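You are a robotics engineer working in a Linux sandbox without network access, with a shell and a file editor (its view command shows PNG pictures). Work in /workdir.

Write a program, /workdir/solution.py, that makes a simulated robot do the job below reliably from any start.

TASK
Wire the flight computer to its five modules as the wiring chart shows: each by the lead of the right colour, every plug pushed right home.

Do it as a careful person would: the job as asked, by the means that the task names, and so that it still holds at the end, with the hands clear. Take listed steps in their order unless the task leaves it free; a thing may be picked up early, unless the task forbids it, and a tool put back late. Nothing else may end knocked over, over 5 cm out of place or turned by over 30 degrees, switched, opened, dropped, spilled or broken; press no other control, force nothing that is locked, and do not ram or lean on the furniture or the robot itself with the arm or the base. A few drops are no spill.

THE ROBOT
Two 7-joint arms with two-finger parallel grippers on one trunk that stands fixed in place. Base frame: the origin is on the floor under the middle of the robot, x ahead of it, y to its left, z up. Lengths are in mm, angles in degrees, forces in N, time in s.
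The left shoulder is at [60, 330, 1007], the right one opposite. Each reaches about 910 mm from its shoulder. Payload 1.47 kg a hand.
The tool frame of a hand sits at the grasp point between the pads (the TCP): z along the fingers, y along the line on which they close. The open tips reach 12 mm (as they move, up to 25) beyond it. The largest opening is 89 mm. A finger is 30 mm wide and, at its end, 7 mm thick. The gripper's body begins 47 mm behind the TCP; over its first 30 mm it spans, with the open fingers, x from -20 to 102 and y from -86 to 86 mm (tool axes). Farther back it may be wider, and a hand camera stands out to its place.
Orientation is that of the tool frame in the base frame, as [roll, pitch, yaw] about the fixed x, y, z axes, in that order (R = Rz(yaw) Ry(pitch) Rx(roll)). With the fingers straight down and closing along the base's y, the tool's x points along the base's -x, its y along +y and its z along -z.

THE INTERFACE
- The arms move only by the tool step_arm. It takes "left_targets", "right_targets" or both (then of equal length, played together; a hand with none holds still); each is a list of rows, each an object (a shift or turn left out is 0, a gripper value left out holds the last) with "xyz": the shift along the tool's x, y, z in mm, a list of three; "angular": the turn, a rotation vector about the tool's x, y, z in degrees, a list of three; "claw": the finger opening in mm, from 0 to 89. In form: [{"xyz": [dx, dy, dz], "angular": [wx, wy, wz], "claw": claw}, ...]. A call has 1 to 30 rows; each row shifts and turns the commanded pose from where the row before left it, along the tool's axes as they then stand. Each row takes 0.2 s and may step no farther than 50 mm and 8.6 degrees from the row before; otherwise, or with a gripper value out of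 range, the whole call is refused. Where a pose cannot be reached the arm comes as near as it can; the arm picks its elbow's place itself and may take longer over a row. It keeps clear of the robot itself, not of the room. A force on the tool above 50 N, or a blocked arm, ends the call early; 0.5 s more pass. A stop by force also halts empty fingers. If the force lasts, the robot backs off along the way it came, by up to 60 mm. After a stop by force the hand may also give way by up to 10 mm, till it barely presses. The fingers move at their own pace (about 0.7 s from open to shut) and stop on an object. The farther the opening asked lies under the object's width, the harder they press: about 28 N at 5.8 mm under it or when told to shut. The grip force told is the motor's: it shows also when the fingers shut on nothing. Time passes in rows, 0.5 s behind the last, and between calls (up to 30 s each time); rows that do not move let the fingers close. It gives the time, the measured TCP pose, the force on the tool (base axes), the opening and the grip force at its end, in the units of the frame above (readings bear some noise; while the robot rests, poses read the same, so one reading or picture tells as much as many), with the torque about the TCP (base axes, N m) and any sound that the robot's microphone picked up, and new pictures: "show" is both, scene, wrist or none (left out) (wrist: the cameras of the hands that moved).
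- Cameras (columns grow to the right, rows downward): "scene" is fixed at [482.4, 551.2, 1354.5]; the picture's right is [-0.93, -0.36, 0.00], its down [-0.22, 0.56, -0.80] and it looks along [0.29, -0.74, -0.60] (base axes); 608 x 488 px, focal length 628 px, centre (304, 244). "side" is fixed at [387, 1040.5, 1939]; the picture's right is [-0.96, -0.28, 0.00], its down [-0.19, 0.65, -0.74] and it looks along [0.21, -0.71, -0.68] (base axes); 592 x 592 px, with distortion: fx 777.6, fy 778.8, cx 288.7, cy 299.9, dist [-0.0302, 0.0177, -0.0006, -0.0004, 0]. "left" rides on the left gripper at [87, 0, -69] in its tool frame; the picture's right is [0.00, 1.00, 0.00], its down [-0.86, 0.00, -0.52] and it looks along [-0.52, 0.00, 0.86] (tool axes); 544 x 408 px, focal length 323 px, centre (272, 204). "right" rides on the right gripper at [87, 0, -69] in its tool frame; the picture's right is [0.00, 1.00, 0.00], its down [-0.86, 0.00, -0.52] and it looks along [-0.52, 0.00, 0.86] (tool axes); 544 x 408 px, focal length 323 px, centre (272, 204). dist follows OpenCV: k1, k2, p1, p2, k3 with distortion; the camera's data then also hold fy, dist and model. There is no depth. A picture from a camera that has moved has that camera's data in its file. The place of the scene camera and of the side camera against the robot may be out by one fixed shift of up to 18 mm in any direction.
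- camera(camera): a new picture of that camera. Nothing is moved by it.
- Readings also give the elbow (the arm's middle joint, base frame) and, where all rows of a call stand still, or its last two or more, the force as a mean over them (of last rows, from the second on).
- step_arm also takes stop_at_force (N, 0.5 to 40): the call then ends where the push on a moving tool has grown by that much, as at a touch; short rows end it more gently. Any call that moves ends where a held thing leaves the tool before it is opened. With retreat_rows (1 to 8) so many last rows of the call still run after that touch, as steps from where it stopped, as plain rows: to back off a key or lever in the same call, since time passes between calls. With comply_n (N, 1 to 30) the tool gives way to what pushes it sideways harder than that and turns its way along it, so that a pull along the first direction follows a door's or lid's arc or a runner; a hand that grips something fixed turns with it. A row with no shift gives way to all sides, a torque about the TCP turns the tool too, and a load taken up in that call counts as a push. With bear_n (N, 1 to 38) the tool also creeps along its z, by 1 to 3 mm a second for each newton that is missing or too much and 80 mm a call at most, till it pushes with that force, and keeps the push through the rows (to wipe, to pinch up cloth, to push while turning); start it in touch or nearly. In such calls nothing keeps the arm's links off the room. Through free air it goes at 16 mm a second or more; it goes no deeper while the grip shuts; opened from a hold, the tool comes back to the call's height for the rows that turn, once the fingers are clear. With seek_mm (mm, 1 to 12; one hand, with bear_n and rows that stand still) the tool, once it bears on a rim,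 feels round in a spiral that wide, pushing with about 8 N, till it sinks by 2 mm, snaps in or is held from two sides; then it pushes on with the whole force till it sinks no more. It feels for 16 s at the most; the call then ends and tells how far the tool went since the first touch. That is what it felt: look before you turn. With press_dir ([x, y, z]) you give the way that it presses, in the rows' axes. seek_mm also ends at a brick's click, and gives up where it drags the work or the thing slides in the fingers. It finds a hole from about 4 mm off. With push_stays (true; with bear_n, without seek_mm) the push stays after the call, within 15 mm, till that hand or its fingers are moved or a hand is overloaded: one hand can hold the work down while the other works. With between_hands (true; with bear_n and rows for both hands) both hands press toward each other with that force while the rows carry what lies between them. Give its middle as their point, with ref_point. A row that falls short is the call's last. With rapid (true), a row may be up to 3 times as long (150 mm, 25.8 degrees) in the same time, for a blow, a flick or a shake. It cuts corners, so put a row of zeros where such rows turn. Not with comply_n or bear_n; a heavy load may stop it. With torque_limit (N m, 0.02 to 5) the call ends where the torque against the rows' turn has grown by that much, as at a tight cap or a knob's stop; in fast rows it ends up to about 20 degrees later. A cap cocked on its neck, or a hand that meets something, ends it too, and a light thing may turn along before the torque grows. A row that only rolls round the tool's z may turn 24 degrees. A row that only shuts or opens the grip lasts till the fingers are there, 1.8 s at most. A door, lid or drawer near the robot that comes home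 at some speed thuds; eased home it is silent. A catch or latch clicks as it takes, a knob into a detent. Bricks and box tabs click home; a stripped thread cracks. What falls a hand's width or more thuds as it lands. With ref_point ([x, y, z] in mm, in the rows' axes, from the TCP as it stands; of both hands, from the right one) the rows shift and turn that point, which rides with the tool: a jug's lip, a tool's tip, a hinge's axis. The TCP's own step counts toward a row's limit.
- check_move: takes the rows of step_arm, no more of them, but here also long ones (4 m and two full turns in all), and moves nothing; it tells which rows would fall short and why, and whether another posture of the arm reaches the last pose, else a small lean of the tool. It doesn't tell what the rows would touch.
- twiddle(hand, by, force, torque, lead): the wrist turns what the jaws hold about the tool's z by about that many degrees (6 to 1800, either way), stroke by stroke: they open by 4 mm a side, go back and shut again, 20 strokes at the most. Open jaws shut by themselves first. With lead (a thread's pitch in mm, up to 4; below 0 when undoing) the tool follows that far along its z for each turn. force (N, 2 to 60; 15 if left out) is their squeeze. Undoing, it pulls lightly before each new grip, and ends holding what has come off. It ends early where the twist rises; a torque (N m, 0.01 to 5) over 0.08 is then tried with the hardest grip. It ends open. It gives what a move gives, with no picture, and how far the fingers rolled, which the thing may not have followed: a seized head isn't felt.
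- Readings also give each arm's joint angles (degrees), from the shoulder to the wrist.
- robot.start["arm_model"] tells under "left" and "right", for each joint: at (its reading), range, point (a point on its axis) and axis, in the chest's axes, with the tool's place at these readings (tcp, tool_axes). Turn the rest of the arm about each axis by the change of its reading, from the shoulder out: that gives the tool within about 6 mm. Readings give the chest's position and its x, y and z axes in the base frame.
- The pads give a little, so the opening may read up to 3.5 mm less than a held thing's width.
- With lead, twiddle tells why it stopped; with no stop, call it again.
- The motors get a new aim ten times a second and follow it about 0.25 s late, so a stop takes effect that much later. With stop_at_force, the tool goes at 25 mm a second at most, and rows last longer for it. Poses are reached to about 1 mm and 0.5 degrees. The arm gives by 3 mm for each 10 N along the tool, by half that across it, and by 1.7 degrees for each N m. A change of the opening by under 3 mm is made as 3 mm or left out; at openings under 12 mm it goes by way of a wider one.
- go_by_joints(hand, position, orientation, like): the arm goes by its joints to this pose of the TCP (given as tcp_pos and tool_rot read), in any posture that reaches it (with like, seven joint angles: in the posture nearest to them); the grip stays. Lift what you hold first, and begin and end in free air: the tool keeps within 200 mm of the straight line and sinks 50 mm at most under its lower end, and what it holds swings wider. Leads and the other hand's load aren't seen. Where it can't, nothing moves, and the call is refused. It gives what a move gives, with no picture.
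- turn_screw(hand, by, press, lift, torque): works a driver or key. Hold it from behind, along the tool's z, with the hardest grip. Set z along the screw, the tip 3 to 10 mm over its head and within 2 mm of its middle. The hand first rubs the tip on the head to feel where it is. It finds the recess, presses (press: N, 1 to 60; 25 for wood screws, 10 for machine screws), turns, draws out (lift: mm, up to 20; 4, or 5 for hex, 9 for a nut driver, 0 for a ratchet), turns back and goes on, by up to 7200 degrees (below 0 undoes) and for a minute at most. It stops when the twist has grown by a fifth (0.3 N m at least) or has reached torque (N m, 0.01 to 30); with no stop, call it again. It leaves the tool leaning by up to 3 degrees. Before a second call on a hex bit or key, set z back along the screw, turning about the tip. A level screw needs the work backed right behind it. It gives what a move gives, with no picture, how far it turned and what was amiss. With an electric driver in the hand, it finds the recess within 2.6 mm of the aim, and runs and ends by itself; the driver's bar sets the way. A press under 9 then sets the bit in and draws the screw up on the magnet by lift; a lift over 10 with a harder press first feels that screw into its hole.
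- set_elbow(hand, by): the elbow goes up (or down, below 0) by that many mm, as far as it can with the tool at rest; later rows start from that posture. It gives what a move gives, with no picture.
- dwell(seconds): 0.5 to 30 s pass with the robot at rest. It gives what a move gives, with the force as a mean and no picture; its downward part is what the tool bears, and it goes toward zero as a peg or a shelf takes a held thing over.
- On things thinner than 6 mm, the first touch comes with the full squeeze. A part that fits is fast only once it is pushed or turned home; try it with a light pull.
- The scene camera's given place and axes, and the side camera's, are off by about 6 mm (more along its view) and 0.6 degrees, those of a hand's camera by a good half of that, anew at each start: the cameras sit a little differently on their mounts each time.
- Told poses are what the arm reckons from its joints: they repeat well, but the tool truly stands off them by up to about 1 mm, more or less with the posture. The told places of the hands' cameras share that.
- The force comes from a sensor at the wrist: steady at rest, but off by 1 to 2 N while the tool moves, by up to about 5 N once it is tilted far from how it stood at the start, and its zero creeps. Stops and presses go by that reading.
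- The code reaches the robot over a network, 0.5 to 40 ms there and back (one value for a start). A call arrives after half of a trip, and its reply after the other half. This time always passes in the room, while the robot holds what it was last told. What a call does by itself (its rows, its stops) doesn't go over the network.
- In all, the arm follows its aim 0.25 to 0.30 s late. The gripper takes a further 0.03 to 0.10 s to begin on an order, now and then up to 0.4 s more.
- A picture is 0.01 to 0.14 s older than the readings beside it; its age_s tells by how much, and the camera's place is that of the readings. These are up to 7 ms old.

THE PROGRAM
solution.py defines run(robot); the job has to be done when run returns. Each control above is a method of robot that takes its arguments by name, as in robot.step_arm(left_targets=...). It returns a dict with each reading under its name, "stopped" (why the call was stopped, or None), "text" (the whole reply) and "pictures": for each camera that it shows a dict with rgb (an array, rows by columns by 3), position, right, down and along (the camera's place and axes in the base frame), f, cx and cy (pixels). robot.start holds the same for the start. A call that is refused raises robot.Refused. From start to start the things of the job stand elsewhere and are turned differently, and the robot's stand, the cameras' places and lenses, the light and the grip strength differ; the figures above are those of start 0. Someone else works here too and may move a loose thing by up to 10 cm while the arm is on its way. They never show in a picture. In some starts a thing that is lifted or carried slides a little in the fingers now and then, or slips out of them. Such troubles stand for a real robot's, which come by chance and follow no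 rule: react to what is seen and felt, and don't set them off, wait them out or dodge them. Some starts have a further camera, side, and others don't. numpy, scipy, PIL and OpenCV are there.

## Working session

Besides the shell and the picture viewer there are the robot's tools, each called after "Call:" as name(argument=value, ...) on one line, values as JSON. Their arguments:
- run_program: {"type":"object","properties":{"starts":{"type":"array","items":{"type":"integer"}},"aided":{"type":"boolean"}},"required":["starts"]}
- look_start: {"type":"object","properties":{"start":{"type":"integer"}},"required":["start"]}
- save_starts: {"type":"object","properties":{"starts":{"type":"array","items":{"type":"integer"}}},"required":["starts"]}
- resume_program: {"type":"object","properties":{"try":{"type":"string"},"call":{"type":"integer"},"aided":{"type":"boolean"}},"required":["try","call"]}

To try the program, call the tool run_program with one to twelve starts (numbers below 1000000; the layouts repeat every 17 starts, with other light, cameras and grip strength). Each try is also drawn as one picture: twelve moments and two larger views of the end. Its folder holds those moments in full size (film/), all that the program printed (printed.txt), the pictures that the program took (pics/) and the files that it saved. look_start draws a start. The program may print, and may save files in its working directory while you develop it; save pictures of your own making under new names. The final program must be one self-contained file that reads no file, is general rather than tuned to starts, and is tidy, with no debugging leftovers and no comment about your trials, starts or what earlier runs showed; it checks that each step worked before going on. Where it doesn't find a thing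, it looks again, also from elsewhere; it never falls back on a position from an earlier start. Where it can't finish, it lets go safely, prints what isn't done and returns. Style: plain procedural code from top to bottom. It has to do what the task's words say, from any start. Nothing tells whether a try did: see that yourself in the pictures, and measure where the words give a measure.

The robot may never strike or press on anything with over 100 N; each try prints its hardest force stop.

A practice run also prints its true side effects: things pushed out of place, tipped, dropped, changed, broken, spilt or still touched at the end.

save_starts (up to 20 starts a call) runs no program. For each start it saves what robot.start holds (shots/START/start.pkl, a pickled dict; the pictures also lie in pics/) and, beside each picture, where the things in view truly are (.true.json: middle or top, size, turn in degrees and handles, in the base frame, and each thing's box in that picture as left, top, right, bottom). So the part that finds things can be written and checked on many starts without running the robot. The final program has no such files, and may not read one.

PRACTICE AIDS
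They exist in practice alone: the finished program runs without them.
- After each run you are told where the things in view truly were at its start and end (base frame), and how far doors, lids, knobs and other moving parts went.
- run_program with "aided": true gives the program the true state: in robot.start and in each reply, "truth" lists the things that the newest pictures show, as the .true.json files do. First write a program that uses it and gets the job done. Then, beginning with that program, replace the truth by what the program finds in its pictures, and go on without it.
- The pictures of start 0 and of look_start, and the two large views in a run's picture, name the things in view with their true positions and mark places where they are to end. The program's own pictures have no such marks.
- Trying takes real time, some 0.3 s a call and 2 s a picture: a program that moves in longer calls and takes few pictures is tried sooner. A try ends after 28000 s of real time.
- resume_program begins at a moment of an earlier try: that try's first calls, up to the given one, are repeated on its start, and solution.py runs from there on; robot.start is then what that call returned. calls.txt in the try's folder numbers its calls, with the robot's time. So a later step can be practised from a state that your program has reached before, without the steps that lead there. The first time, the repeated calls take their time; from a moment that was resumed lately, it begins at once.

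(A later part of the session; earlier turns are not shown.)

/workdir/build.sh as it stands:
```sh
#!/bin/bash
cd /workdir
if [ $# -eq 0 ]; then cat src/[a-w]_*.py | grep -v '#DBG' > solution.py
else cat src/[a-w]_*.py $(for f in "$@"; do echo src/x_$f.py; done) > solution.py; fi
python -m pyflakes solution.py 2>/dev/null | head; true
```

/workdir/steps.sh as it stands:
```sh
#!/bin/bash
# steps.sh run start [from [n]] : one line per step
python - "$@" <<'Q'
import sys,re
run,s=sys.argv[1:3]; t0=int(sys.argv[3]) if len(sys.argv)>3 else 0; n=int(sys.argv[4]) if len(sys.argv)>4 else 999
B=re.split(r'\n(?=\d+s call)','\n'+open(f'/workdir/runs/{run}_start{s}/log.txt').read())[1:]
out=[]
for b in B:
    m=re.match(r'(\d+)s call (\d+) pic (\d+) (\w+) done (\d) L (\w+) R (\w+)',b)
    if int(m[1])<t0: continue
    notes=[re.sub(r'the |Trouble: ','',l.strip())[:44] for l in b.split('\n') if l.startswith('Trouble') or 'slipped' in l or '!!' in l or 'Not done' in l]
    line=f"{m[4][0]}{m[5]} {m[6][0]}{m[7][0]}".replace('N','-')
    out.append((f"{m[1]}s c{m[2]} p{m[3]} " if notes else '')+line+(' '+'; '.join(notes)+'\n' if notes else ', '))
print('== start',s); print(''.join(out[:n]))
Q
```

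Call:
run_program(starts=[1015,1016,1017,1018,1019,1032,1033,1034,1035,1036,1037,1038])

```text
start 1015: the program ran to its end; ended at 835 s after 598 calls; force stops 0; side effects: none; picture: runs/040_start1015/film.png
truly, at the start (base frame, mm): white lead middle [794.0, 103.0, 743.0]; white plug middle [683.0, 110.0, 745.0], turned -79.0 degrees; white plug middle [694.0, 55.0, 745.0], turned -79.0 degrees; yellow lead middle [778.0, -75.0, 743.0]; yellow plug middle [668.0, -46.0, 746.0], turned -91.0 degrees; yellow plug middle [667.0, -102.0, 746.0], turned -91.0 degrees; green lead middle [797.0, -181.0, 743.0]; green plug middle [688.0, -149.0, 746.0], turned -92.0 degrees; green plug middle [686.0, -205.0, 746.0], turned -92.0 degrees; blue lead middle [785.0, -314.0, 743.0]; blue plug middle [694.0, -245.0, 746.0], turned -113.0 degrees; blue plug middle [672.0, -297.0, 746.0], turned -113.0 degrees; red lead middle [827.0, -445.0, 743.0]; red plug middle [737.0, -377.0, 746.0], turned -113.0 degrees; red plug middle [716.0, -429.0, 746.0], turned -113.0 degrees; red tape gun middle [464.0, 299.0, 769.0], turned 2.0 degrees
truly, at the end (base frame, mm): white lead middle [644.0, -297.0, 819.0]; white plug middle [583.0, -217.0, 784.0], turned -180.0 degrees; white plug middle [583.0, -365.0, 783.0], turned 0.0 degrees; yellow lead middle [638.0, -197.0, 821.0]; yellow plug middle [583.0, -94.0, 781.0], turned -180.0 degrees; yellow plug middle [583.0, -290.0, 781.0], turned -1.0 degrees; green lead middle [626.0, -311.0, 829.0]; green plug middle [583.0, -176.0, 781.0], turned -180.0 degrees; green plug middle [583.0, -440.0, 781.0], turned 0.0 degrees; blue lead middle [643.0, 3.0, 808.0]; blue plug middle [583.0, 20.0, 781.0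], turned -180.0 degrees; blue plug middle [583.0, -53.0, 781.0], turned -1.0 degrees; red lead middle [538.0, -15.0, 840.0]; red plug middle [583.0, -135.0, 783.0], turned 0.0 degrees; red plug middle [584.0, 95.0, 783.0], turned 179.0 degrees; yellow camera box middle [385.0, 415.0, 758.0], turned -88.0 degrees
Trouble: the plug did not snap in
Done: the blue lead, with 2 of its 2 plugs home.
Done: the white lead, with 2 of its 2 plugs home.
Done: the yellow lead, with 2 of its 2 plugs home.
Done: the red lead, with 2 of its 2 plugs home.
Done: the green lead, with 2 of its 2 plugs home.

start 1016: the program ran to its end; ended at 970 s after 664 calls; force stops 0; side effects: none; picture: runs/040_start1016/film.png
truly, at the start (base frame, mm): white lead middle [828.0, 138.0, 743.0]; white plug middle [699.0, 141.0, 745.0], turned -81.0 degrees; white plug middle [747.0, 94.0, 746.0], turned -87.0 degrees; yellow lead middle [814.0, 50.0, 744.0]; yellow plug middle [702.0, 42.0, 746.0], turned -73.0 degrees; yellow plug middle [716.0, -9.0, 746.0], turned -69.0 degrees; green lead middle [802.0, -210.0, 743.0]; green plug middle [729.0, -123.0, 746.0], turned -126.0 degrees; green plug middle [696.0, -169.0, 746.0], turned -125.0 degrees; blue lead middle [849.0, -292.0, 748.0]; blue plug middle [785.0, -193.0, 746.0], turned -116.0 degrees; blue plug middle [759.0, -244.0, 746.0], turned -117.0 degrees; red lead middle [781.0, -425.0, 743.0]; red plug middle [679.0, -378.0, 746.0], turned -101.0 degrees; red plug middle [669.0, -433.0, 746.0], turned -101.0 degrees; red tape gun middle [464.0, 349.0, 769.0], turned 2.0 degrees
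truly, at the end (base frame, mm): white lead middle [523.0, -248.0, 821.0]; white plug middle [583.0, -315.0, 783.0], turned 0.0 degrees; white plug middle [583.0, -167.0, 783.0], turned 180.0 degrees; yellow lead middle [631.0, -136.0, 806.0]; yellow plug middle [583.0, -44.0, 781.0], turned 180.0 degrees; yellow plug middle [583.0, -240.0, 781.0], turned -1.0 degrees; green lead middle [625.0, -261.0, 829.0]; green plug middle [583.0, -126.0, 781.0], turned 180.0 degrees; green plug middle [583.0, -390.0, 781.0], turned 0.0 degrees; blue lead middle [578.0, 99.0, 809.0]; blue plug middle [583.0, -3.0, 781.0], turned 0.0 degrees; blue plug middle [583.0, 70.0, 781.0], turned 92.0 degrees; red lead middle [538.0, 33.0, 834.0]; red plug middle [583.0, -85.0, 783.0], turned 1.0 degrees; red plug middle [585.0, 144.0, 785.0], turned 179.0 degrees; red tape gun middle [464.0, 349.0, 769.0], turned 2.0 degrees
Trouble: the plug did not snap in
Trouble: a move was stopped: stopped in row 6 (left hand): the held thing left the tool; the commanded pose is now the measured one
The green lead has slipped out of the left hand.
Trouble: a move was stopped: stopped in row 6 (left hand): the held thing left the tool; the commanded pose is now the measured one
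The green lead has slipped out of the left hand.
Done: the blue lead, with 2 of its 2 plugs home.
Done: the white lead, with 2 of its 2 plugs home.
Done: the yellow lead, with 2 of its 2 plugs home.
Done: the red lead, with 2 of its 2 plugs home.
Done: the green lead, with 2 of its 2 plugs home.

start 1017: the program ran to its end; ended at 872 s after 621 calls; force stops 0; side effects: none; picture: runs/040_start1017/film.png
truly, at the start (base frame, mm): white lead middle [816.0, 117.0, 743.0]; white plug middle [705.0, 104.0, 745.0], turned -69.0 degrees; white plug middle [725.0, 51.0, 745.0], turned -69.0 degrees; yellow lead middle [809.0, -88.0, 743.0]; yellow plug middle [721.0, -16.0, 746.0], turned -115.0 degrees; yellow plug middle [697.0, -66.0, 746.0], turned -115.0 degrees; green lead middle [804.0, -229.0, 744.0]; green plug middle [720.0, -154.0, 746.0], turned -120.0 degrees; green plug middle [692.0, -202.0, 746.0], turned -120.0 degrees; blue lead middle [844.0, -285.0, 743.0]; blue plug middle [776.0, -228.0, 746.0], turned -87.0 degrees; blue plug middle [779.0, -284.0, 746.0], turned -88.0 degrees; red lead middle [805.0, -378.0, 743.0]; red plug middle [693.0, -386.0, 746.0], turned -72.0 degrees; red plug middle [711.0, -439.0, 746.0], turned -72.0 degrees; brown carton back wall middle [415.0, 585.0, 751.0], turned to 178.0 degrees (shut 90.0, open 0.0)
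truly, at the end (base frame, mm): white lead middle [526.0, -297.0, 809.0]; white plug middle [583.0, -365.0, 784.0], turned 0.0 degrees; white plug middle [583.0, -217.0, 783.0], turned 179.0 degrees; yellow lead middle [532.0, -192.0, 802.0]; yellow plug middle [583.0, -290.0, 781.0], turned 0.0 degrees; yellow plug middle [583.0, -94.0, 781.0], turned 179.0 degrees; green lead middle [541.0, -312.0, 829.0]; green plug middle [583.0, -440.0, 781.0], turned 0.0 degrees; green plug middle [583.0, -176.0, 781.0], turned 180.0 degrees; blue lead middle [607.0, 10.0, 802.0]; blue plug middle [583.0, 20.0, 781.0], turned 90.0 degrees; blue plug middle [583.0, -53.0, 781.0], turned 0.0 degrees; red lead middle [631.0, -16.0, 817.0]; red plug middle [583.0, 95.0, 783.0], turned 180.0 degrees; red plug middle [583.0, -135.0, 783.0], turned 0.0 degrees; yellow camera box middle [385.0, 415.0, 758.0], turned -88.0 degrees
truly, parts that move: brown carton back wall turns from 90 (shut) to 0 (open) degrees: 178 at the start, 178 to 178 on the way, 178 at the end
Trouble: the plug did not snap in
Done: the blue lead, with 2 of its 2 plugs home.
Done: the white lead, with 2 of its 2 plugs home.
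Done: the yellow lead, with 2 of its 2 plugs home.
Done: the red lead, with 2 of its 2 plugs home.
Done: the green lead, with 2 of its 2 plugs home.

start 1018: the program ran to its end; ended at 935 s after 644 calls; force stops 0; side effects: none; picture: runs/040_start1018/film.png
truly, at the start (base frame, mm): white lead middle [774.0, 89.0, 744.0]; white plug middle [690.0, 164.0, 745.0], turned -117.0 degrees; white plug middle [665.0, 114.0, 745.0], turned -116.0 degrees; yellow lead middle [806.0, 33.0, 743.0]; yellow plug middle [694.0, 49.0, 746.0], turned -84.0 degrees; yellow plug middle [698.0, -7.0, 746.0], turned -85.0 degrees; green lead middle [782.0, -140.0, 743.0]; green plug middle [698.0, -61.0, 746.0], turned -119.0 degrees; green plug middle [673.0, -111.0, 746.0], turned -120.0 degrees; blue lead middle [829.0, -220.0, 744.0]; blue plug middle [718.0, -189.0, 746.0], turned -93.0 degrees; blue plug middle [719.0, -243.0, 746.0], turned -92.0 degrees; red lead middle [779.0, -384.0, 743.0]; red plug middle [668.0, -368.0, 746.0], turned -84.0 degrees; red plug middle [674.0, -424.0, 746.0], turned -84.0 degrees; red tape gun middle [464.0, 349.0, 769.0], turned 2.0 degrees
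truly, at the end (base frame, mm): white lead middle [524.0, -248.0, 819.0]; white plug middle [583.0, -315.0, 783.0], turned 0.0 degrees; white plug middle [583.0, -167.0, 783.0], turned 179.0 degrees; yellow lead middle [613.0, -140.0, 788.0]; yellow plug middle [583.0, -240.0, 781.0], turned -90.0 degrees; yellow plug middle [583.0, -44.0, 781.0], turned -90.0 degrees; green lead middle [625.0, -261.0, 827.0]; green plug middle [583.0, -126.0, 782.0], turned 180.0 degrees; green plug middle [583.0, -390.0, 782.0], turned 0.0 degrees; blue lead middle [641.0, 53.0, 802.0]; blue plug middle [583.0, 70.0, 781.0], turned -180.0 degrees; blue plug middle [583.0, -3.0, 781.0], turned -1.0 degrees; red lead middle [536.0, 34.0, 835.0]; red plug middle [584.0, -85.0, 783.0], turned 0.0 degrees; red plug middle [583.0, 145.0, 783.0], turned -179.0 degrees; red tape gun middle [464.0, 349.0, 769.0], turned 2.0 degrees
Trouble: the plug did not snap in
Trouble: the plug did not snap in
Done: the blue lead, with 2 of its 2 plugs home.
Done: the white lead, with 2 of its 2 plugs home.
Done: the yellow lead, with 2 of its 2 plugs home.
Done: the red lead, with 2 of its 2 plugs home.
Done: the green lead, with 2 of its 2 plugs home.

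start 1019: the program ran to its end; ended at 726 s after 518 calls; force stops 0; side effects: none; picture: runs/040_start1019/film.png
truly, at the start (base frame, mm): white lead middle [790.0, 35.0, 743.0]; white plug middle [681.0, 61.0, 745.0], turned -89.0 degrees; white plug middle [682.0, 5.0, 745.0], turned -89.0 degrees; yellow lead middle [807.0, -58.0, 743.0]; yellow plug middle [694.0, -45.0, 746.0], turned -82.0 degrees; yellow plug middle [701.0, -100.0, 746.0], turned -82.0 degrees; green lead middle [788.0, -221.0, 743.0]; green plug middle [687.0, -169.0, 746.0], turned -103.0 degrees; green plug middle [675.0, -224.0, 746.0], turned -103.0 degrees; blue lead middle [842.0, -263.0, 744.0]; blue plug middle [733.0, -274.0, 746.0], turned -69.0 degrees; blue plug middle [753.0, -327.0, 746.0], turned -69.0 degrees; red lead middle [834.0, -407.0, 743.0]; red plug middle [722.0, -394.0, 746.0], turned -69.0 degrees; red plug middle [742.0, -447.0, 746.0], turned -69.0 degrees; red tape gun middle [464.0, 299.0, 769.0], turned 2.0 degrees
truly, at the end (base frame, mm): white lead middle [644.0, -298.0, 823.0]; white plug middle [583.0, -217.0, 783.0], turned -180.0 degrees; white plug middle [583.0, -365.0, 783.0], turned 1.0 degrees; yellow lead middle [639.0, -196.0, 819.0]; yellow plug middle [583.0, -94.0, 781.0], turned 180.0 degrees; yellow plug middle [583.0, -290.0, 781.0], turned 0.0 degrees; green lead middle [625.0, -311.0, 834.0]; green plug middle [583.0, -176.0, 782.0], turned 180.0 degrees; green plug middle [583.0, -440.0, 781.0], turned 0.0 degrees; blue lead middle [635.0, 18.0, 803.0]; blue plug middle [583.0, 20.0, 781.0], turned -179.0 degrees; blue plug middle [583.0, -53.0, 781.0], turned 0.0 degrees; red lead middle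 [625.0, -25.0, 816.0]; red plug middle [583.0, 95.0, 783.0], turned 90.0 degrees; red plug middle [583.0, -135.0, 783.0], turned 0.0 degrees; yellow camera box middle [385.0, 415.0, 758.0], turned -88.0 degrees
Done: the blue lead, with 2 of its 2 plugs home.
Done: the white lead, with 2 of its 2 plugs home.
Done: the yellow lead, with 2 of its 2 plugs home.
Done: the red lead, with 2 of its 2 plugs home.
Done: the green lead, with 2 of its 2 plugs home.

start 1032: the program ran to its end; ended at 848 s after 599 calls; force stops 0; side effects: none; picture: runs/040_start1032/film.png
truly, at the start (base frame, mm): white lead middle [794.0, 103.0, 743.0]; white plug middle [683.0, 110.0, 745.0], turned -79.0 degrees; white plug middle [694.0, 55.0, 745.0], turned -79.0 degrees; yellow lead middle [778.0, -75.0, 743.0]; yellow plug middle [668.0, -46.0, 746.0], turned -91.0 degrees; yellow plug middle [667.0, -102.0, 746.0], turned -91.0 degrees; green lead middle [797.0, -181.0, 743.0]; green plug middle [688.0, -149.0, 746.0], turned -92.0 degrees; green plug middle [686.0, -205.0, 746.0], turned -92.0 degrees; blue lead middle [785.0, -314.0, 743.0]; blue plug middle [694.0, -245.0, 746.0], turned -113.0 degrees; blue plug middle [672.0, -297.0, 746.0], turned -113.0 degrees; red lead middle [827.0, -445.0, 743.0]; red plug middle [737.0, -377.0, 746.0], turned -113.0 degrees; red plug middle [716.0, -429.0, 746.0], turned -113.0 degrees; red tape gun middle [464.0, 299.0, 769.0], turned 2.0 degrees
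truly, at the end (base frame, mm): white lead middle [644.0, -298.0, 820.0]; white plug middle [583.0, -217.0, 783.0], turned 180.0 degrees; white plug middle [583.0, -365.0, 784.0], turned 0.0 degrees; yellow lead middle [638.0, -198.0, 817.0]; yellow plug middle [583.0, -94.0, 781.0], turned -180.0 degrees; yellow plug middle [583.0, -290.0, 781.0], turned -1.0 degrees; green lead middle [626.0, -310.0, 830.0]; green plug middle [583.0, -176.0, 782.0], turned 180.0 degrees; green plug middle [583.0, -440.0, 782.0], turned 0.0 degrees; blue lead middle [644.0, 3.0, 811.0]; blue plug middle [583.0, 20.0, 781.0], turned -179.0 degrees; blue plug middle [583.0, -53.0, 781.0], turned 0.0 degrees; red lead middle [631.0, -16.0, 826.0]; red plug middle [583.0, 95.0, 783.0], turned -180.0 degrees; red plug middle [583.0, -135.0, 783.0], turned 0.0 degrees; yellow camera box middle [385.0, 415.0, 758.0], turned -88.0 degrees
Trouble: the plug did not snap in
Done: the blue lead, with 2 of its 2 plugs home.
Done: the white lead, with 2 of its 2 plugs home.
Done: the yellow lead, with 2 of its 2 plugs home.
Done: the red lead, with 2 of its 2 plugs home.
Done: the green lead, with 2 of its 2 plugs home.

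start 1033: the program ran to its end; ended at 911 s after 626 calls; force stops 0; side effects: none; picture: runs/040_start1033/film.png
truly, at the start (base frame, mm): white lead middle [828.0, 138.0, 743.0]; white plug middle [699.0, 141.0, 745.0], turned -81.0 degrees; white plug middle [747.0, 94.0, 746.0], turned -87.0 degrees; yellow lead middle [814.0, 50.0, 744.0]; yellow plug middle [702.0, 42.0, 746.0], turned -73.0 degrees; yellow plug middle [716.0, -9.0, 746.0], turned -69.0 degrees; green lead middle [802.0, -210.0, 743.0]; green plug middle [729.0, -123.0, 746.0], turned -126.0 degrees; green plug middle [696.0, -169.0, 746.0], turned -125.0 degrees; blue lead middle [849.0, -292.0, 748.0]; blue plug middle [785.0, -193.0, 746.0], turned -116.0 degrees; blue plug middle [759.0, -244.0, 746.0], turned -117.0 degrees; red lead middle [781.0, -425.0, 743.0]; red plug middle [679.0, -378.0, 746.0], turned -101.0 degrees; red plug middle [669.0, -433.0, 746.0], turned -101.0 degrees; red tape gun middle [464.0, 349.0, 769.0], turned 2.0 degrees
truly, at the end (base frame, mm): white lead middle [529.0, -247.0, 823.0]; white plug middle [583.0, -315.0, 783.0], turned 0.0 degrees; white plug middle [583.0, -167.0, 783.0], turned -180.0 degrees; yellow lead middle [639.0, -147.0, 820.0]; yellow plug middle [583.0, -44.0, 781.0], turned -180.0 degrees; yellow plug middle [583.0, -240.0, 781.0], turned -1.0 degrees; green lead middle [542.0, -261.0, 832.0]; green plug middle [583.0, -390.0, 781.0], turned 0.0 degrees; green plug middle [583.0, -126.0, 781.0], turned 180.0 degrees; blue lead middle [577.0, 100.0, 808.0]; blue plug middle [583.0, -3.0, 781.0], turned 0.0 degrees; blue plug middle [583.0, 70.0, 781.0], turned 90.0 degrees; red lead middle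 [540.0, 34.0, 835.0]; red plug middle [584.0, -85.0, 783.0], turned -3.0 degrees; red plug middle [585.0, 144.0, 785.0], turned 180.0 degrees; red tape gun middle [464.0, 349.0, 769.0], turned 2.0 degrees
Trouble: the plug did not snap in
Done: the blue lead, with 2 of its 2 plugs home.
Done: the white lead, with 2 of its 2 plugs home.
Done: the yellow lead, with 2 of its 2 plugs home.
Done: the red lead, with 2 of its 2 plugs home.
Done: the green lead, with 2 of its 2 plugs home.

start 1034: the program ran to its end; ended at 1027 s after 715 calls; force stops 0; side effects: none; picture: runs/040_start1034/film.png
truly, at the start (base frame, mm): white lead middle [816.0, 117.0, 743.0]; white plug middle [705.0, 104.0, 745.0], turned -69.0 degrees; white plug middle [725.0, 51.0, 745.0], turned -69.0 degrees; yellow lead middle [809.0, -88.0, 743.0]; yellow plug middle [721.0, -16.0, 746.0], turned -115.0 degrees; yellow plug middle [697.0, -66.0, 746.0], turned -115.0 degrees; green lead middle [804.0, -229.0, 744.0]; green plug middle [720.0, -154.0, 746.0], turned -120.0 degrees; green plug middle [692.0, -202.0, 746.0], turned -120.0 degrees; blue lead middle [844.0, -285.0, 743.0]; blue plug middle [776.0, -228.0, 746.0], turned -87.0 degrees; blue plug middle [779.0, -284.0, 746.0], turned -88.0 degrees; red lead middle [805.0, -378.0, 743.0]; red plug middle [693.0, -386.0, 746.0], turned -72.0 degrees; red plug middle [711.0, -439.0, 746.0], turned -72.0 degrees; red tape gun middle [464.0, 299.0, 769.0], turned 2.0 degrees
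truly, at the end (base frame, mm): white lead middle [525.0, -298.0, 812.0]; white plug middle [583.0, -365.0, 783.0], turned 0.0 degrees; white plug middle [583.0, -217.0, 783.0], turned 179.0 degrees; yellow lead middle [551.0, -193.0, 800.0]; yellow plug middle [583.0, -290.0, 781.0], turned 0.0 degrees; yellow plug middle [583.0, -94.0, 781.0], turned -180.0 degrees; green lead middle [540.0, -310.0, 828.0]; green plug middle [583.0, -440.0, 781.0], turned 0.0 degrees; green plug middle [583.0, -176.0, 782.0], turned 180.0 degrees; blue lead middle [607.0, 10.0, 802.0]; blue plug middle [583.0, 20.0, 781.0], turned 91.0 degrees; blue plug middle [583.0, -53.0, 781.0], turned 0.0 degrees; red lead middle [632.0, -16.0, 817.0]; red plug middle [583.0, 95.0, 783.0], turned -180.0 degrees; red plug middle [583.0, -135.0, 783.0], turned 0.0 degrees; yellow camera box middle [385.0, 415.0, 758.0], turned -88.0 degrees
Trouble: the plug did not snap in
Trouble: the plug did not snap in
Trouble: the plug has shifted in the right hand
Done: the blue lead, with 2 of its 2 plugs home.
Done: the white lead, with 2 of its 2 plugs home.
Done: the yellow lead, with 2 of its 2 plugs home.
Done: the red lead, with 2 of its 2 plugs home.
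Done: the green lead, with 2 of its 2 plugs home.

start 1035: the program ran to its end; ended at 788 s after 567 calls; force stops 0; side effects: none; picture: runs/040_start1035/film.png
truly, at the start (base frame, mm): white lead middle [774.0, 89.0, 744.0]; white plug middle [690.0, 164.0, 745.0], turned -117.0 degrees; white plug middle [665.0, 114.0, 745.0], turned -116.0 degrees; yellow lead middle [806.0, 33.0, 743.0]; yellow plug middle [694.0, 49.0, 746.0], turned -84.0 degrees; yellow plug middle [698.0, -7.0, 746.0], turned -85.0 degrees; green lead middle [782.0, -140.0, 743.0]; green plug middle [698.0, -61.0, 746.0], turned -119.0 degrees; green plug middle [673.0, -111.0, 746.0], turned -120.0 degrees; blue lead middle [829.0, -220.0, 744.0]; blue plug middle [718.0, -189.0, 746.0], turned -93.0 degrees; blue plug middle [719.0, -243.0, 746.0], turned -92.0 degrees; red lead middle [779.0, -384.0, 743.0]; red plug middle [668.0, -368.0, 746.0], turned -84.0 degrees; red plug middle [674.0, -424.0, 746.0], turned -84.0 degrees; red tape gun middle [464.0, 349.0, 769.0], turned 2.0 degrees
truly, at the end (base frame, mm): white lead middle [523.0, -248.0, 816.0]; white plug middle [583.0, -315.0, 784.0], turned 1.0 degrees; white plug middle [583.0, -167.0, 783.0], turned 180.0 degrees; yellow lead middle [630.0, -153.0, 858.0]; yellow plug middle [583.0, -44.0, 781.0], turned -90.0 degrees; yellow plug middle [583.0, -240.0, 781.0], turned -90.0 degrees; green lead middle [618.0, -261.0, 852.0]; green plug middle [583.0, -126.0, 781.0], turned 180.0 degrees; green plug middle [583.0, -390.0, 781.0], turned 0.0 degrees; blue lead middle [640.0, 54.0, 800.0]; blue plug middle [583.0, 70.0, 781.0], turned -180.0 degrees; blue plug middle [583.0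, -3.0, 781.0], turned 0.0 degrees; red lead middle [535.0, 35.0, 836.0]; red plug middle [583.0, -85.0, 783.0], turned 1.0 degrees; red plug middle [583.0, 145.0, 783.0], turned -180.0 degrees; red tape gun middle [464.0, 349.0, 769.0], turned 2.0 degrees
Trouble: the plug is no longer where it was
Done: the blue lead, with 2 of its 2 plugs home.
Done: the white lead, with 2 of its 2 plugs home.
Done: the yellow lead, with 2 of its 2 plugs home.
Done: the red lead, with 2 of its 2 plugs home.
Done: the green lead, with 2 of its 2 plugs home.

start 1036: the program ran to its end; ended at 786 s after 546 calls; force stops 0; side effects: none; picture: runs/040_start1036/film.png
truly, at the start (base frame, mm): white lead middle [790.0, 35.0, 743.0]; white plug middle [681.0, 61.0, 745.0], turned -89.0 degrees; white plug middle [682.0, 5.0, 745.0], turned -89.0 degrees; yellow lead middle [807.0, -58.0, 743.0]; yellow plug middle [694.0, -45.0, 746.0], turned -82.0 degrees; yellow plug middle [701.0, -100.0, 746.0], turned -82.0 degrees; green lead middle [788.0, -221.0, 743.0]; green plug middle [687.0, -169.0, 746.0], turned -103.0 degrees; green plug middle [675.0, -224.0, 746.0], turned -103.0 degrees; blue lead middle [842.0, -263.0, 744.0]; blue plug middle [733.0, -274.0, 746.0], turned -69.0 degrees; blue plug middle [753.0, -327.0, 746.0], turned -69.0 degrees; red lead middle [834.0, -407.0, 743.0]; red plug middle [722.0, -394.0, 746.0], turned -69.0 degrees; red plug middle [742.0, -447.0, 746.0], turned -69.0 degrees; red tape gun middle [464.0, 299.0, 769.0], turned 2.0 degrees
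truly, at the end (base frame, mm): white lead middle [644.0, -298.0, 824.0]; white plug middle [583.0, -217.0, 784.0], turned 179.0 degrees; white plug middle [583.0, -365.0, 783.0], turned -1.0 degrees; yellow lead middle [639.0, -197.0, 821.0]; yellow plug middle [583.0, -94.0, 781.0], turned -180.0 degrees; yellow plug middle [583.0, -290.0, 781.0], turned 0.0 degrees; green lead middle [625.0, -311.0, 833.0]; green plug middle [583.0, -176.0, 782.0], turned 180.0 degrees; green plug middle [583.0, -440.0, 782.0], turned 0.0 degrees; blue lead middle [638.0, 18.0, 831.0]; blue plug middle [583.0, 20.0, 781.0], turned -179.0 degrees; blue plug middle [583.0, -53.0, 781.0], turned 0.0 degrees; red lead middle [563.0, 0.0, 864.0]; red plug middle [583.0, -135.0, 783.0], turned 0.0 degrees; red plug middle [583.0, 95.0, 783.0], turned 89.0 degrees; yellow camera box middle [385.0, 415.0, 758.0], turned -88.0 degrees
Done: the blue lead, with 2 of its 2 plugs home.
Done: the white lead, with 2 of its 2 plugs home.
Done: the yellow lead, with 2 of its 2 plugs home.
Done: the red lead, with 2 of its 2 plugs home.
Done: the green lead, with 2 of its 2 plugs home.

start 1037: the program ran to its end; ended at 767 s after 553 calls; force stops 0; side effects: none; picture: runs/040_start1037/film.png
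truly, at the start (base frame, mm): white lead middle [793.0, 135.0, 744.0]; white plug middle [681.0, 156.0, 745.0], turned -87.0 degrees; white plug middle [690.0, 100.0, 745.0], turned -86.0 degrees; yellow lead middle [818.0, 47.0, 744.0]; yellow plug middle [708.0, 41.0, 746.0], turned -71.0 degrees; yellow plug middle [719.0, -15.0, 746.0], turned -72.0 degrees; green lead middle [805.0, -101.0, 743.0]; green plug middle [695.0, -71.0, 746.0], turned -91.0 degrees; green plug middle [694.0, -127.0, 746.0], turned -91.0 degrees; blue lead middle [845.0, -226.0, 743.0]; blue plug middle [742.0, -180.0, 746.0], turned -87.0 degrees; blue plug middle [745.0, -236.0, 746.0], turned -87.0 degrees; red lead middle [841.0, -380.0, 743.0]; red plug middle [758.0, -355.0, 746.0], turned -117.0 degrees; red plug middle [732.0, -405.0, 746.0], turned -117.0 degrees; yellow camera box middle [385.0, 465.0, 758.0], turned -88.0 degrees
truly, at the end (base frame, mm): white lead middle [527.0, -248.0, 810.0]; white plug middle [583.0, -315.0, 783.0], turned 0.0 degrees; white plug middle [583.0, -167.0, 783.0], turned 178.0 degrees; yellow lead middle [552.0, -147.0, 802.0]; yellow plug middle [583.0, -44.0, 781.0], turned 0.0 degrees; yellow plug middle [583.0, -240.0, 781.0], turned 180.0 degrees; green lead middle [625.0, -261.0, 824.0]; green plug middle [583.0, -126.0, 781.0], turned 180.0 degrees; green plug middle [583.0, -390.0, 781.0], turned 0.0 degrees; blue lead middle [633.0, 36.0, 793.0]; blue plug middle [583.0, 70.0, 781.0], turned 91.0 degrees; blue plug middle [583.0, -3.0, 781.0], turned 0.0 degrees; red lead middle [551.0, 22.0, 797.0]; red plug middle [582.0, -85.0, 783.0], turned 0.0 degrees; red plug middle [582.0, 145.0, 783.0], turned -91.0 degrees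; red tape gun middle [464.0, 349.0, 769.0], turned 2.0 degrees
Trouble: the plug did not snap in
Trouble: the hanging plug was not taken across its thin side
Done: the blue lead, with 2 of its 2 plugs home.
Done: the white lead, with 2 of its 2 plugs home.
Done: the yellow lead, with 2 of its 2 plugs home.
Done: the red lead, with 2 of its 2 plugs home.
Done: the green lead, with 2 of its 2 plugs home.

start 1038: the program ran to its end; ended at 672 s after 477 calls; force stops 0; side effects: none; picture: runs/040_start1038/film.png
truly, at the start (base frame, mm): white lead middle [826.0, 221.0, 743.0]; white plug middle [722.0, 262.0, 745.0], turned -97.0 degrees; white plug middle [715.0, 207.0, 745.0], turned -97.0 degrees; yellow lead middle [801.0, 114.0, 743.0]; yellow plug middle [687.0, 126.0, 746.0], turned -82.0 degrees; yellow plug middle [695.0, 70.0, 746.0], turned -82.0 degrees; green lead middle [788.0, 9.0, 743.0]; green plug middle [679.0, -22.0, 746.0], turned -60.0 degrees; green plug middle [707.0, -70.0, 746.0], turned -60.0 degrees; blue lead middle [790.0, -155.0, 743.0]; blue plug middle [689.0, -129.0, 746.0], turned -107.0 degrees; blue plug middle [673.0, -182.0, 746.0], turned -107.0 degrees; red lead middle [842.0, -245.0, 743.0]; red plug middle [740.0, -195.0, 746.0], turned -84.0 degrees; red plug middle [746.0, -250.0, 746.0], turned -85.0 degrees; red tape gun middle [464.0, 449.0, 769.0], turned 2.0 degrees
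truly, at the end (base frame, mm): white lead middle [525.0, -147.0, 814.0]; white plug middle [583.0, -215.0, 783.0], turned 0.0 degrees; white plug middle [583.0, -67.0, 783.0], turned 179.0 degrees; yellow lead middle [633.0, -49.0, 809.0]; yellow plug middle [583.0, 56.0, 781.0], turned 180.0 degrees; yellow plug middle [583.0, -140.0, 781.0], turned -1.0 degrees; green lead middle [625.0, -161.0, 827.0]; green plug middle [583.0, -26.0, 781.0], turned 180.0 degrees; green plug middle [583.0, -290.0, 781.0], turned 0.0 degrees; blue lead middle [544.0, 186.0, 822.0]; blue plug middle [583.0, 170.0, 781.0], turned -90.0 degrees; blue plug middle [583.0, 97.0, 781.0], turned 0.0 degrees; red lead middle [618.0, 123.0, 799.0]; red plug middle [583.0, 245.0, 783.0], turned 90.0 degrees; red plug middle [583.0, 15.0, 783.0], turned 0.0 degrees; red tape gun middle [464.0, 449.0, 769.0], turned 2.0 degrees
Done: the blue lead, with 2 of its 2 plugs home.
Done: the white lead, with 2 of its 2 plugs home.
Done: the yellow lead, with 2 of its 2 plugs home.
Done: the red lead, with 2 of its 2 plugs home.
Done: the green lead, with 2 of its 2 plugs home.
```

```bash
cd /workdir; ./build.sh dev; cat t47.py; cat t49.py
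```

```text
import pickle,glob,re,sys,numpy as np
for run in sys.argv[1:]:
  for d in sorted(glob.glob(f'runs/{run}_start*')):
    log=open(d+'/log.txt').read(); steps=[(int(m[1]),m[2][0]+m[3]+m[4][0]+m[5][0]) for m in re.finditer(r's call \d+ pic (\d+) (\w+) done (\d) L (\w+) R (\w+)',log)]
    seated={}; out=[]; arch={}
    for i,f in enumerate(sorted(glob.glob(d+'/p[0-9]*.pkl'))):
        T=pickle.load(open(f,'rb'))['S'].get('truth',[]); st=([s for k,s in steps if k<=i] or [''])[-1]
        for t in T:
            c=t['centre'] if 'centre' in t else None
            if t['name'].endswith('plug') and abs(c[0]-583)<9 and 779<c[2]<790 and t.get('tilt',0)<30:
                k=(t['name'][0],round(c[1]/20)); ti=t.get('tilt',0)
                if ti>=3 and ti>seated.get(k,0): out.append(f"{t['name'][0]}@{c[1]:.0f} p{i} {st} t{ti} z{c[2]:.0f}")
                seated[k]=max(ti,seated.get(k,0))
            if t['name'].endswith('lead') and st and st[0]!=t['name'][0] and sum(k[0]==t['name'][0] for k in seated)>=2: arch.setdefault(t['name'][0],[]).append((t['top_z']-769,c[0]-583))
    print(d[5:],'; '.join(out[:7]),'| arch',{k:(int(v[0][0]),int(v[0][1]),int(v[-1][0])) for k,v in arch.items()})
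import re,sys,glob,numpy as np,collections
D=collections.defaultdict(list)
for run in sys.argv[1:]:
  for f in sorted(glob.glob(f'runs/{run}_start*/log.txt')):
    for b in re.split(r'\n(?=\d+s call)','\n'+open(f).read())[1:]:
        m=re.match(r'(\d+)s call (\d+) pic (\d+) (\w+) done (\d)',b)
        s=re.search(r'seek (\w+) snap (\w+) (\S+)s went \[(.*?)\] turned (\S+).*?: \[(.*?)\]',b); i=re.search(r'tail\) \[(.*?)\] tilt (\w+)',b)
        if s and i and np.abs(np.array(i[1].split(),float)).max()<8:
            D[m[4]+m[5]].append([s[2]=='True',float(s[3]),*map(float,s[4].split()),*map(float,s[6].split(',')),*map(float,i[1].split())])
np.set_printoptions(precision=1,suppress=True,linewidth=200)
for k in sorted(D):
    a=np.array(D[k]); ok=a[:,0]>0
    print(k,len(a),'ok',ok.sum(),'t',np.percentile(a[ok,1],[25,50,90]),'went',a[ok,2:5].mean(0),a[ok,2:5].std(0),'touch',a[ok,5:8].mean(0),'off',a[:,8:].mean(0),a[:,8:].std(0))
    for r in a[~ok]: print('      fail',r[2:5],'off',r[8:])
```

Call:
run_program(starts=[1016,1033,1034,1018], aided=true)

```text
start 1016: the program ran to its end; ended at 854 s after 662 calls; force stops 0; side effects: none; picture: runs/041_start1016/film.png
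truly, at the start (base frame, mm): white lead middle [828.0, 138.0, 743.0]; white plug middle [699.0, 141.0, 745.0], turned -81.0 degrees; white plug middle [747.0, 94.0, 746.0], turned -87.0 degrees; yellow lead middle [814.0, 50.0, 744.0]; yellow plug middle [702.0, 42.0, 746.0], turned -73.0 degrees; yellow plug middle [716.0, -9.0, 746.0], turned -69.0 degrees; green lead middle [802.0, -210.0, 743.0]; green plug middle [729.0, -123.0, 746.0], turned -126.0 degrees; green plug middle [696.0, -169.0, 746.0], turned -125.0 degrees; blue lead middle [849.0, -292.0, 748.0]; blue plug middle [785.0, -193.0, 746.0], turned -116.0 degrees; blue plug middle [759.0, -244.0, 746.0], turned -117.0 degrees; red lead middle [781.0, -425.0, 743.0]; red plug middle [679.0, -378.0, 746.0], turned -101.0 degrees; red plug middle [669.0, -433.0, 746.0], turned -101.0 degrees; red tape gun middle [464.0, 349.0, 769.0], turned 2.0 degrees
truly, at the end (base frame, mm): white lead middle [524.0, -248.0, 822.0]; white plug middle [583.0, -315.0, 783.0], turned 0.0 degrees; white plug middle [583.0, -167.0, 783.0], turned 179.0 degrees; yellow lead middle [632.0, -136.0, 807.0]; yellow plug middle [583.0, -44.0, 781.0], turned 180.0 degrees; yellow plug middle [583.0, -240.0, 781.0], turned 0.0 degrees; green lead middle [625.0, -261.0, 831.0]; green plug middle [583.0, -126.0, 781.0], turned 180.0 degrees; green plug middle [583.0, -390.0, 781.0], turned 0.0 degrees; blue lead middle [579.0, 99.0, 809.0]; blue plug middle [583.0, -3.0, 781.0], turned 1.0 degrees; blue plug middle [583.0, 70.0, 781.0], turned 91.0 degrees; red lead middle [539.0, 35.0, 840.0]; red plug middle [583.0, -85.0, 783.0], turned 0.0 degrees; red plug middle [585.0, 144.0, 785.0], turned -179.0 degrees; red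 tape gun middle [464.0, 349.0, 769.0], turned 2.0 degrees

start 1033: the program ran to its end; ended at 1119 s after 882 calls; force stops 0; side effects: none; picture: runs/041_start1033/film.png
truly, at the start (base frame, mm): white lead middle [828.0, 138.0, 743.0]; white plug middle [699.0, 141.0, 745.0], turned -81.0 degrees; white plug middle [747.0, 94.0, 746.0], turned -87.0 degrees; yellow lead middle [814.0, 50.0, 744.0]; yellow plug middle [702.0, 42.0, 746.0], turned -73.0 degrees; yellow plug middle [716.0, -9.0, 746.0], turned -69.0 degrees; green lead middle [802.0, -210.0, 743.0]; green plug middle [729.0, -123.0, 746.0], turned -126.0 degrees; green plug middle [696.0, -169.0, 746.0], turned -125.0 degrees; blue lead middle [849.0, -292.0, 748.0]; blue plug middle [785.0, -193.0, 746.0], turned -116.0 degrees; blue plug middle [759.0, -244.0, 746.0], turned -117.0 degrees; red lead middle [781.0, -425.0, 743.0]; red plug middle [679.0, -378.0, 746.0], turned -101.0 degrees; red plug middle [669.0, -433.0, 746.0], turned -101.0 degrees; red tape gun middle [464.0, 349.0, 769.0], turned 2.0 degrees
truly, at the end (base frame, mm): white lead middle [645.0, -247.0, 821.0]; white plug middle [583.0, -167.0, 783.0], turned 179.0 degrees; white plug middle [583.0, -315.0, 784.0], turned 0.0 degrees; yellow lead middle [539.0, -143.0, 797.0]; yellow plug middle [583.0, -44.0, 781.0], turned -2.0 degrees; yellow plug middle [583.0, -240.0, 781.0], turned 180.0 degrees; green lead middle [542.0, -261.0, 829.0]; green plug middle [583.0, -390.0, 781.0], turned 0.0 degrees; green plug middle [583.0, -126.0, 781.0], turned 180.0 degrees; blue lead middle [620.0, 35.0, 791.0]; blue plug middle [583.0, 70.0, 781.0], turned 0.0 degrees; blue plug middle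 [583.0, -3.0, 781.0], turned 0.0 degrees; red lead middle [537.0, 33.0, 810.0]; red plug middle [583.0, -85.0, 783.0], turned 0.0 degrees; red plug middle [583.0, 145.0, 783.0], turned -180.0 degrees; red tape gun middle [464.0, 349.0, 769.0], turned 2.0 degrees
Trouble: a move was stopped: stopped in row 6 (left hand): the arm was
Trouble: a move was stopped: stopped in row 8 (right hand): the held t
The white lead has slipped out of the right hand.
Trouble: the right hand does not hold the plug well

start 1034: the program ran to its end; ended at 1124 s after 886 calls; force stops 0; side effects: none; picture: runs/041_start1034/film.png
truly, at the start (base frame, mm): white lead middle [816.0, 117.0, 743.0]; white plug middle [705.0, 104.0, 745.0], turned -69.0 degrees; white plug middle [725.0, 51.0, 745.0], turned -69.0 degrees; yellow lead middle [809.0, -88.0, 743.0]; yellow plug middle [721.0, -16.0, 746.0], turned -115.0 degrees; yellow plug middle [697.0, -66.0, 746.0], turned -115.0 degrees; green lead middle [804.0, -229.0, 744.0]; green plug middle [720.0, -154.0, 746.0], turned -120.0 degrees; green plug middle [692.0, -202.0, 746.0], turned -120.0 degrees; blue lead middle [844.0, -285.0, 743.0]; blue plug middle [776.0, -228.0, 746.0], turned -87.0 degrees; blue plug middle [779.0, -284.0, 746.0], turned -88.0 degrees; red lead middle [805.0, -378.0, 743.0]; red plug middle [693.0, -386.0, 746.0], turned -72.0 degrees; red plug middle [711.0, -439.0, 746.0], turned -72.0 degrees; red tape gun middle [464.0, 299.0, 769.0], turned 2.0 degrees
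truly, at the end (base frame, mm): white lead middle [526.0, -298.0, 811.0]; white plug middle [583.0, -365.0, 783.0], turned -1.0 degrees; white plug middle [583.0, -217.0, 783.0], turned 180.0 degrees; yellow lead middle [551.0, -196.0, 800.0]; yellow plug middle [583.0, -290.0, 781.0], turned 0.0 degrees; yellow plug middle [583.0, -94.0, 781.0], turned 180.0 degrees; green lead middle [541.0, -312.0, 828.0]; green plug middle [583.0, -440.0, 781.0], turned 0.0 degrees; green plug middle [583.0, -176.0, 781.0], turned 180.0 degrees; blue lead middle [605.0, 4.0, 803.0]; blue plug middle [583.0, 20.0, 781.0], turned 90.0 degrees; blue plug middle [583.0, -53.0, 781.0], turned -90.0 degrees; red lead middle [632.0, -16.0, 816.0]; red plug middle [583.0, 95.0, 783.0], turned -180.0 degrees; red plug middle [583.0, -135.0, 783.0], turned 1.0 degrees; yellow camera box middle [385.0, 415.0, 758.0], turned -88.0 degrees
Trouble: the left hand cannot reach [ 549. -245.  997.]
Trouble: the plug did not snap in

start 1018: the program ran to its end; ended at 898 s after 714 calls; force stops 0; side effects: none; picture: runs/041_start1018/film.png
truly, at the start (base frame, mm): white lead middle [774.0, 89.0, 744.0]; white plug middle [690.0, 164.0, 745.0], turned -117.0 degrees; white plug middle [665.0, 114.0, 745.0], turned -116.0 degrees; yellow lead middle [806.0, 33.0, 743.0]; yellow plug middle [694.0, 49.0, 746.0], turned -84.0 degrees; yellow plug middle [698.0, -7.0, 746.0], turned -85.0 degrees; green lead middle [782.0, -140.0, 743.0]; green plug middle [698.0, -61.0, 746.0], turned -119.0 degrees; green plug middle [673.0, -111.0, 746.0], turned -120.0 degrees; blue lead middle [829.0, -220.0, 744.0]; blue plug middle [718.0, -189.0, 746.0], turned -93.0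 degrees; blue plug middle [719.0, -243.0, 746.0], turned -92.0 degrees; red lead middle [779.0, -384.0, 743.0]; red plug middle [668.0, -368.0, 746.0], turned -84.0 degrees; red plug middle [674.0, -424.0, 746.0], turned -84.0 degrees; red tape gun middle [464.0, 349.0, 769.0], turned 2.0 degrees
truly, at the end (base frame, mm): white lead middle [527.0, -247.0, 812.0]; white plug middle [583.0, -315.0, 783.0], turned 1.0 degrees; white plug middle [583.0, -167.0, 783.0], turned 180.0 degrees; yellow lead middle [528.0, -150.0, 804.0]; yellow plug middle [583.0, -44.0, 781.0], turned -1.0 degrees; yellow plug middle [583.0, -240.0, 781.0], turned -180.0 degrees; green lead middle [625.0, -261.0, 826.0]; green plug middle [583.0, -126.0, 781.0], turned 180.0 degrees; green plug middle [583.0, -390.0, 781.0], turned 0.0 degrees; blue lead middle [523.0, 57.0, 832.0]; blue plug middle [583.0, -3.0, 781.0], turned 1.0 degrees; blue plug middle [583.0, 70.0, 781.0], turned 180.0 degrees; red lead middle [537.0, 35.0, 842.0]; red plug middle [583.0, -85.0, 783.0], turned 0.0 degrees; red plug middle [583.0, 145.0, 783.0], turned -180.0 degrees; red tape gun middle [464.0, 349.0, 769.0], turned 2.0 degrees
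Trouble: the plug did not snap in
Trouble: no plug is seen hanging
```

```bash
cd /workdir; python t47.py 041; for s in 1016 1033 1034 1018; do ./steps.sh 041 $s | cut -c1-330; done; grep -h "arm was" runs/041_start1033/log.txt | cut -c1-220; grep -c elbow runs/041*/log.txt; grep -A14 'red done 0 L rear' runs/041_start1016/log.txt | cut -c1-220
```

```text
041_start1016 r@145 p83 r0rf t5 z785 | arch {'b': (133, 24, 59), 'w': (102, -56, 69), 'y': (73, 56, 66), 'r': (83, -44, 83)}
041_start1018  | arch {'b': (149, -44, 81), 'w': (105, -55, 65), 'y': (73, -57, 67), 'r': (86, -46, 86)}
041_start1033  | arch {'b': (133, 24, 103), 'w': (71, 62, 69), 'y': (77, -53, 63), 'r': (79, -47, 62), 'g': (76, -41, 76)}
041_start1034  | arch {'b': (90, 22, 90), 'w': (100, -56, 64), 'y': (85, -52, 67), 'r': (74, 49, 65)}
== start 1016
b0 --, b0 -f, b0 rf, b1 -f, b1 r-, w0 --, w0 f-, w0 fr, w1 f-, w1 -r, y0 --, y0 f-, y0 fr, y1 f-, y1 -r, r0 --, r0 -f, r0 rf, r1 -f, r1 r-, g0 --, g0 -c, g0 --, g0 -c, g0 --, g0 f-, g0 fr, g1 f-, g1 -r, 
== start 1033
b0 --, b0 -f, b0 rf, b1 -f, b1 r-, 187s c156 p33 w0 -- !! stopped 187 step_arm stopped in row 6 (le; a move was stopped: stopped in row 6 (left h
228s c187 p38 w0 f- !! 188 ['heard: pop, thud']
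264s c214 p43 w0 fr !! stopped 215 step_arm stopped in row 8 (ri; a move was stopped: stopped in row 8 (right ; The white lead has slipped out of right hand
w0 f-, w0 fr, w1 f-, w1 -r, y0 --, y0 f-, y0 fr, 449s c359 p68 y1 f- !! refused right [490.4 -42.1 978.8] [ 53.  
y1 -r, r0 --, r0 -f, r0 rf, r1 -f, r1 r-, g0 --, g0 -c, g0 --, g0 -c, g0 --, g0 f-, g0 fr, 812s c649 p122 g1 f- !! refused right [ 507.9 -189.2  996.1] [  8
g1 -r, 866s c691 p129 b1 -- !! 703 ['heard: pop']
888s c704 p129 b0 r- right hand does not hold plug well
b0 -c, b0 --, b0 -f, b0 rf, b1 -f, b1 r-, 
== start 1034
b0 --, 91s c76 p17 b0 -f !! refused right [ 600.5 -218.6 1187.2] [ -2; left hand cannot reach [ 549. -245.  997.]
144s c112 p22 b0 -f left hand cannot reach [ 549. -245.  997.]
160s c125 p24 b0 -f left hand cannot reach [ 549. -245.  997.]
177s c138 p26 b0 -f left hand cannot reach [ 549. -245.  997.]
b0 -f, b0 --, b0 -f, 320s c249 p45 b0 rf !! push snap False went [ -1.    0.5 -14. ] ; plug did not snap in
b0 cf, b0 -f, b0 rf, b1 -f, b1 r-, w0 --, w0 f-, w0 fr, 562s c438 p79 w1 f- !! refused right [ 508.2 -190.3 1011.7] [  9
w1 -r, y0 --, y0 f-, y0 fr, 698s c548 p101 y1 f- !! elbow right [ 57.  32. -11. 145.  37. -79
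y1 -r, r0 --, r0 -f, r0 rf, r1 -f, r1 r-, g0 --, g0 -c, g0 --, g0 -c, g0 --, g0 f-, g0 fr, 1061s c835 p150 g1 f- !! refused right [ 483.4 -240.9  996.2] [-13
g1 -r, 
== start 1018
b0 --, b0 -f, b0 rf, b1 -f, b1 r-, w0 --, w0 f-, w0 fr, 285s c240 p50 w1 f- !! elbow right [ 53.  31. -11. 149.  33. -81
w1 -r, 328s c272 p55 y0 -- !! stopped 300 step_arm stopped in row 4 (le
y0 c-, y0 --, y0 f-, 450s c365 p71 y0 fr !! push snap False went [ -0.3   5.2 -11.8] ; plug did not snap in
y0 fc, 490s c381 p72 y0 f- no plug is seen hanging
y0 f-, y0 fr, 563s c447 p87 y1 f- !! elbow right [ 65.  31.  -9. 147.  42. -80
y1 -r, r0 --, r0 -f, r0 rf, r1 -f, r1 r-, g0 --, g0 f-, g0 fr, g1 f-, g1 -r, 
   !! stopped 187 step_arm stopped in row 6 (left hand): the arm was blocked; the commanded pose is now the measured one
Trouble: a move was stopped: stopped in row 6 (left hand): the arm was blocked; the commanded pose is now the measured one
runs/041_start1016/log.txt:0
runs/041_start1018/log.txt:2
runs/041_start1033/log.txt:0
runs/041_start1034/log.txt:1
540s call 429 pic 82 red done 0 L rear R front
   both #0 cost 128 right [648.1 -98.3 962.1] [ 15.  26.   2.  86.  13.  60. -63.] other [610.2 -26.8 958.1] [ 31.  38.   0. 124.  -4. -66.  77.]
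   in left pic 82 off(way,side,tail) [ 0.4 -0.6 -6.2] tilt 1 wanted 0
   seek left snap True 4.4s went [  1.5   0.3 -15.7] turned 2.8 open 12.0 F [ 1.3 -0.3  0.4] ['uch: [0.4, 0.3, -11.1]']
556s call 441 pic 84 red done 1 L None R front
   both #0 cost 128 right [648.1 -98.3 962.1] [ 15.  26.   2.  86.  13.  60. -63.] other [610.2 -26.8 958.1] [ 31.  38.   0. 124.  -4. -66.  77.]
   in right pic 84 off(way,side,tail) [-0.3  0.5 -2. ] tilt 71 wanted 75
   slid [ 0.1 -0.4 -4.2] area 305 err [0.7 0.7 4.1] tilt 71 yaw -15.0 z [935.0, 962.0]
   both #0 cost 145 right [522.3 -97.9 958.1] [ 17.   5.   4. 115.  16.  54. -72.] other [472.5 -35.2 958.1] [ 51.  31.   5. 141.  30. -79.  70.]
   arrived True dF [-0.1  0.1 -0.4] grip 15.5
   taken 12.4 12.0 dF [1.9 1.4 0.3]
   in left pic 86 off(way,side,tail) [-0.1 -0.3 -1. ] tilt 74 wanted 75
580s call 460 pic 87 red done 1 L rear R None
   in left pic 87 off(way,side,tail) [ 0.4 -0.2 -0.3] tilt 1 wanted 0
   seek left snap True 4.9s went [ -1.3   0.  -22.8] turned 3.0 open 12.0 F [0.5 0.  0. ] ['uch: [-1.5, 0.4, -8.0]']
```

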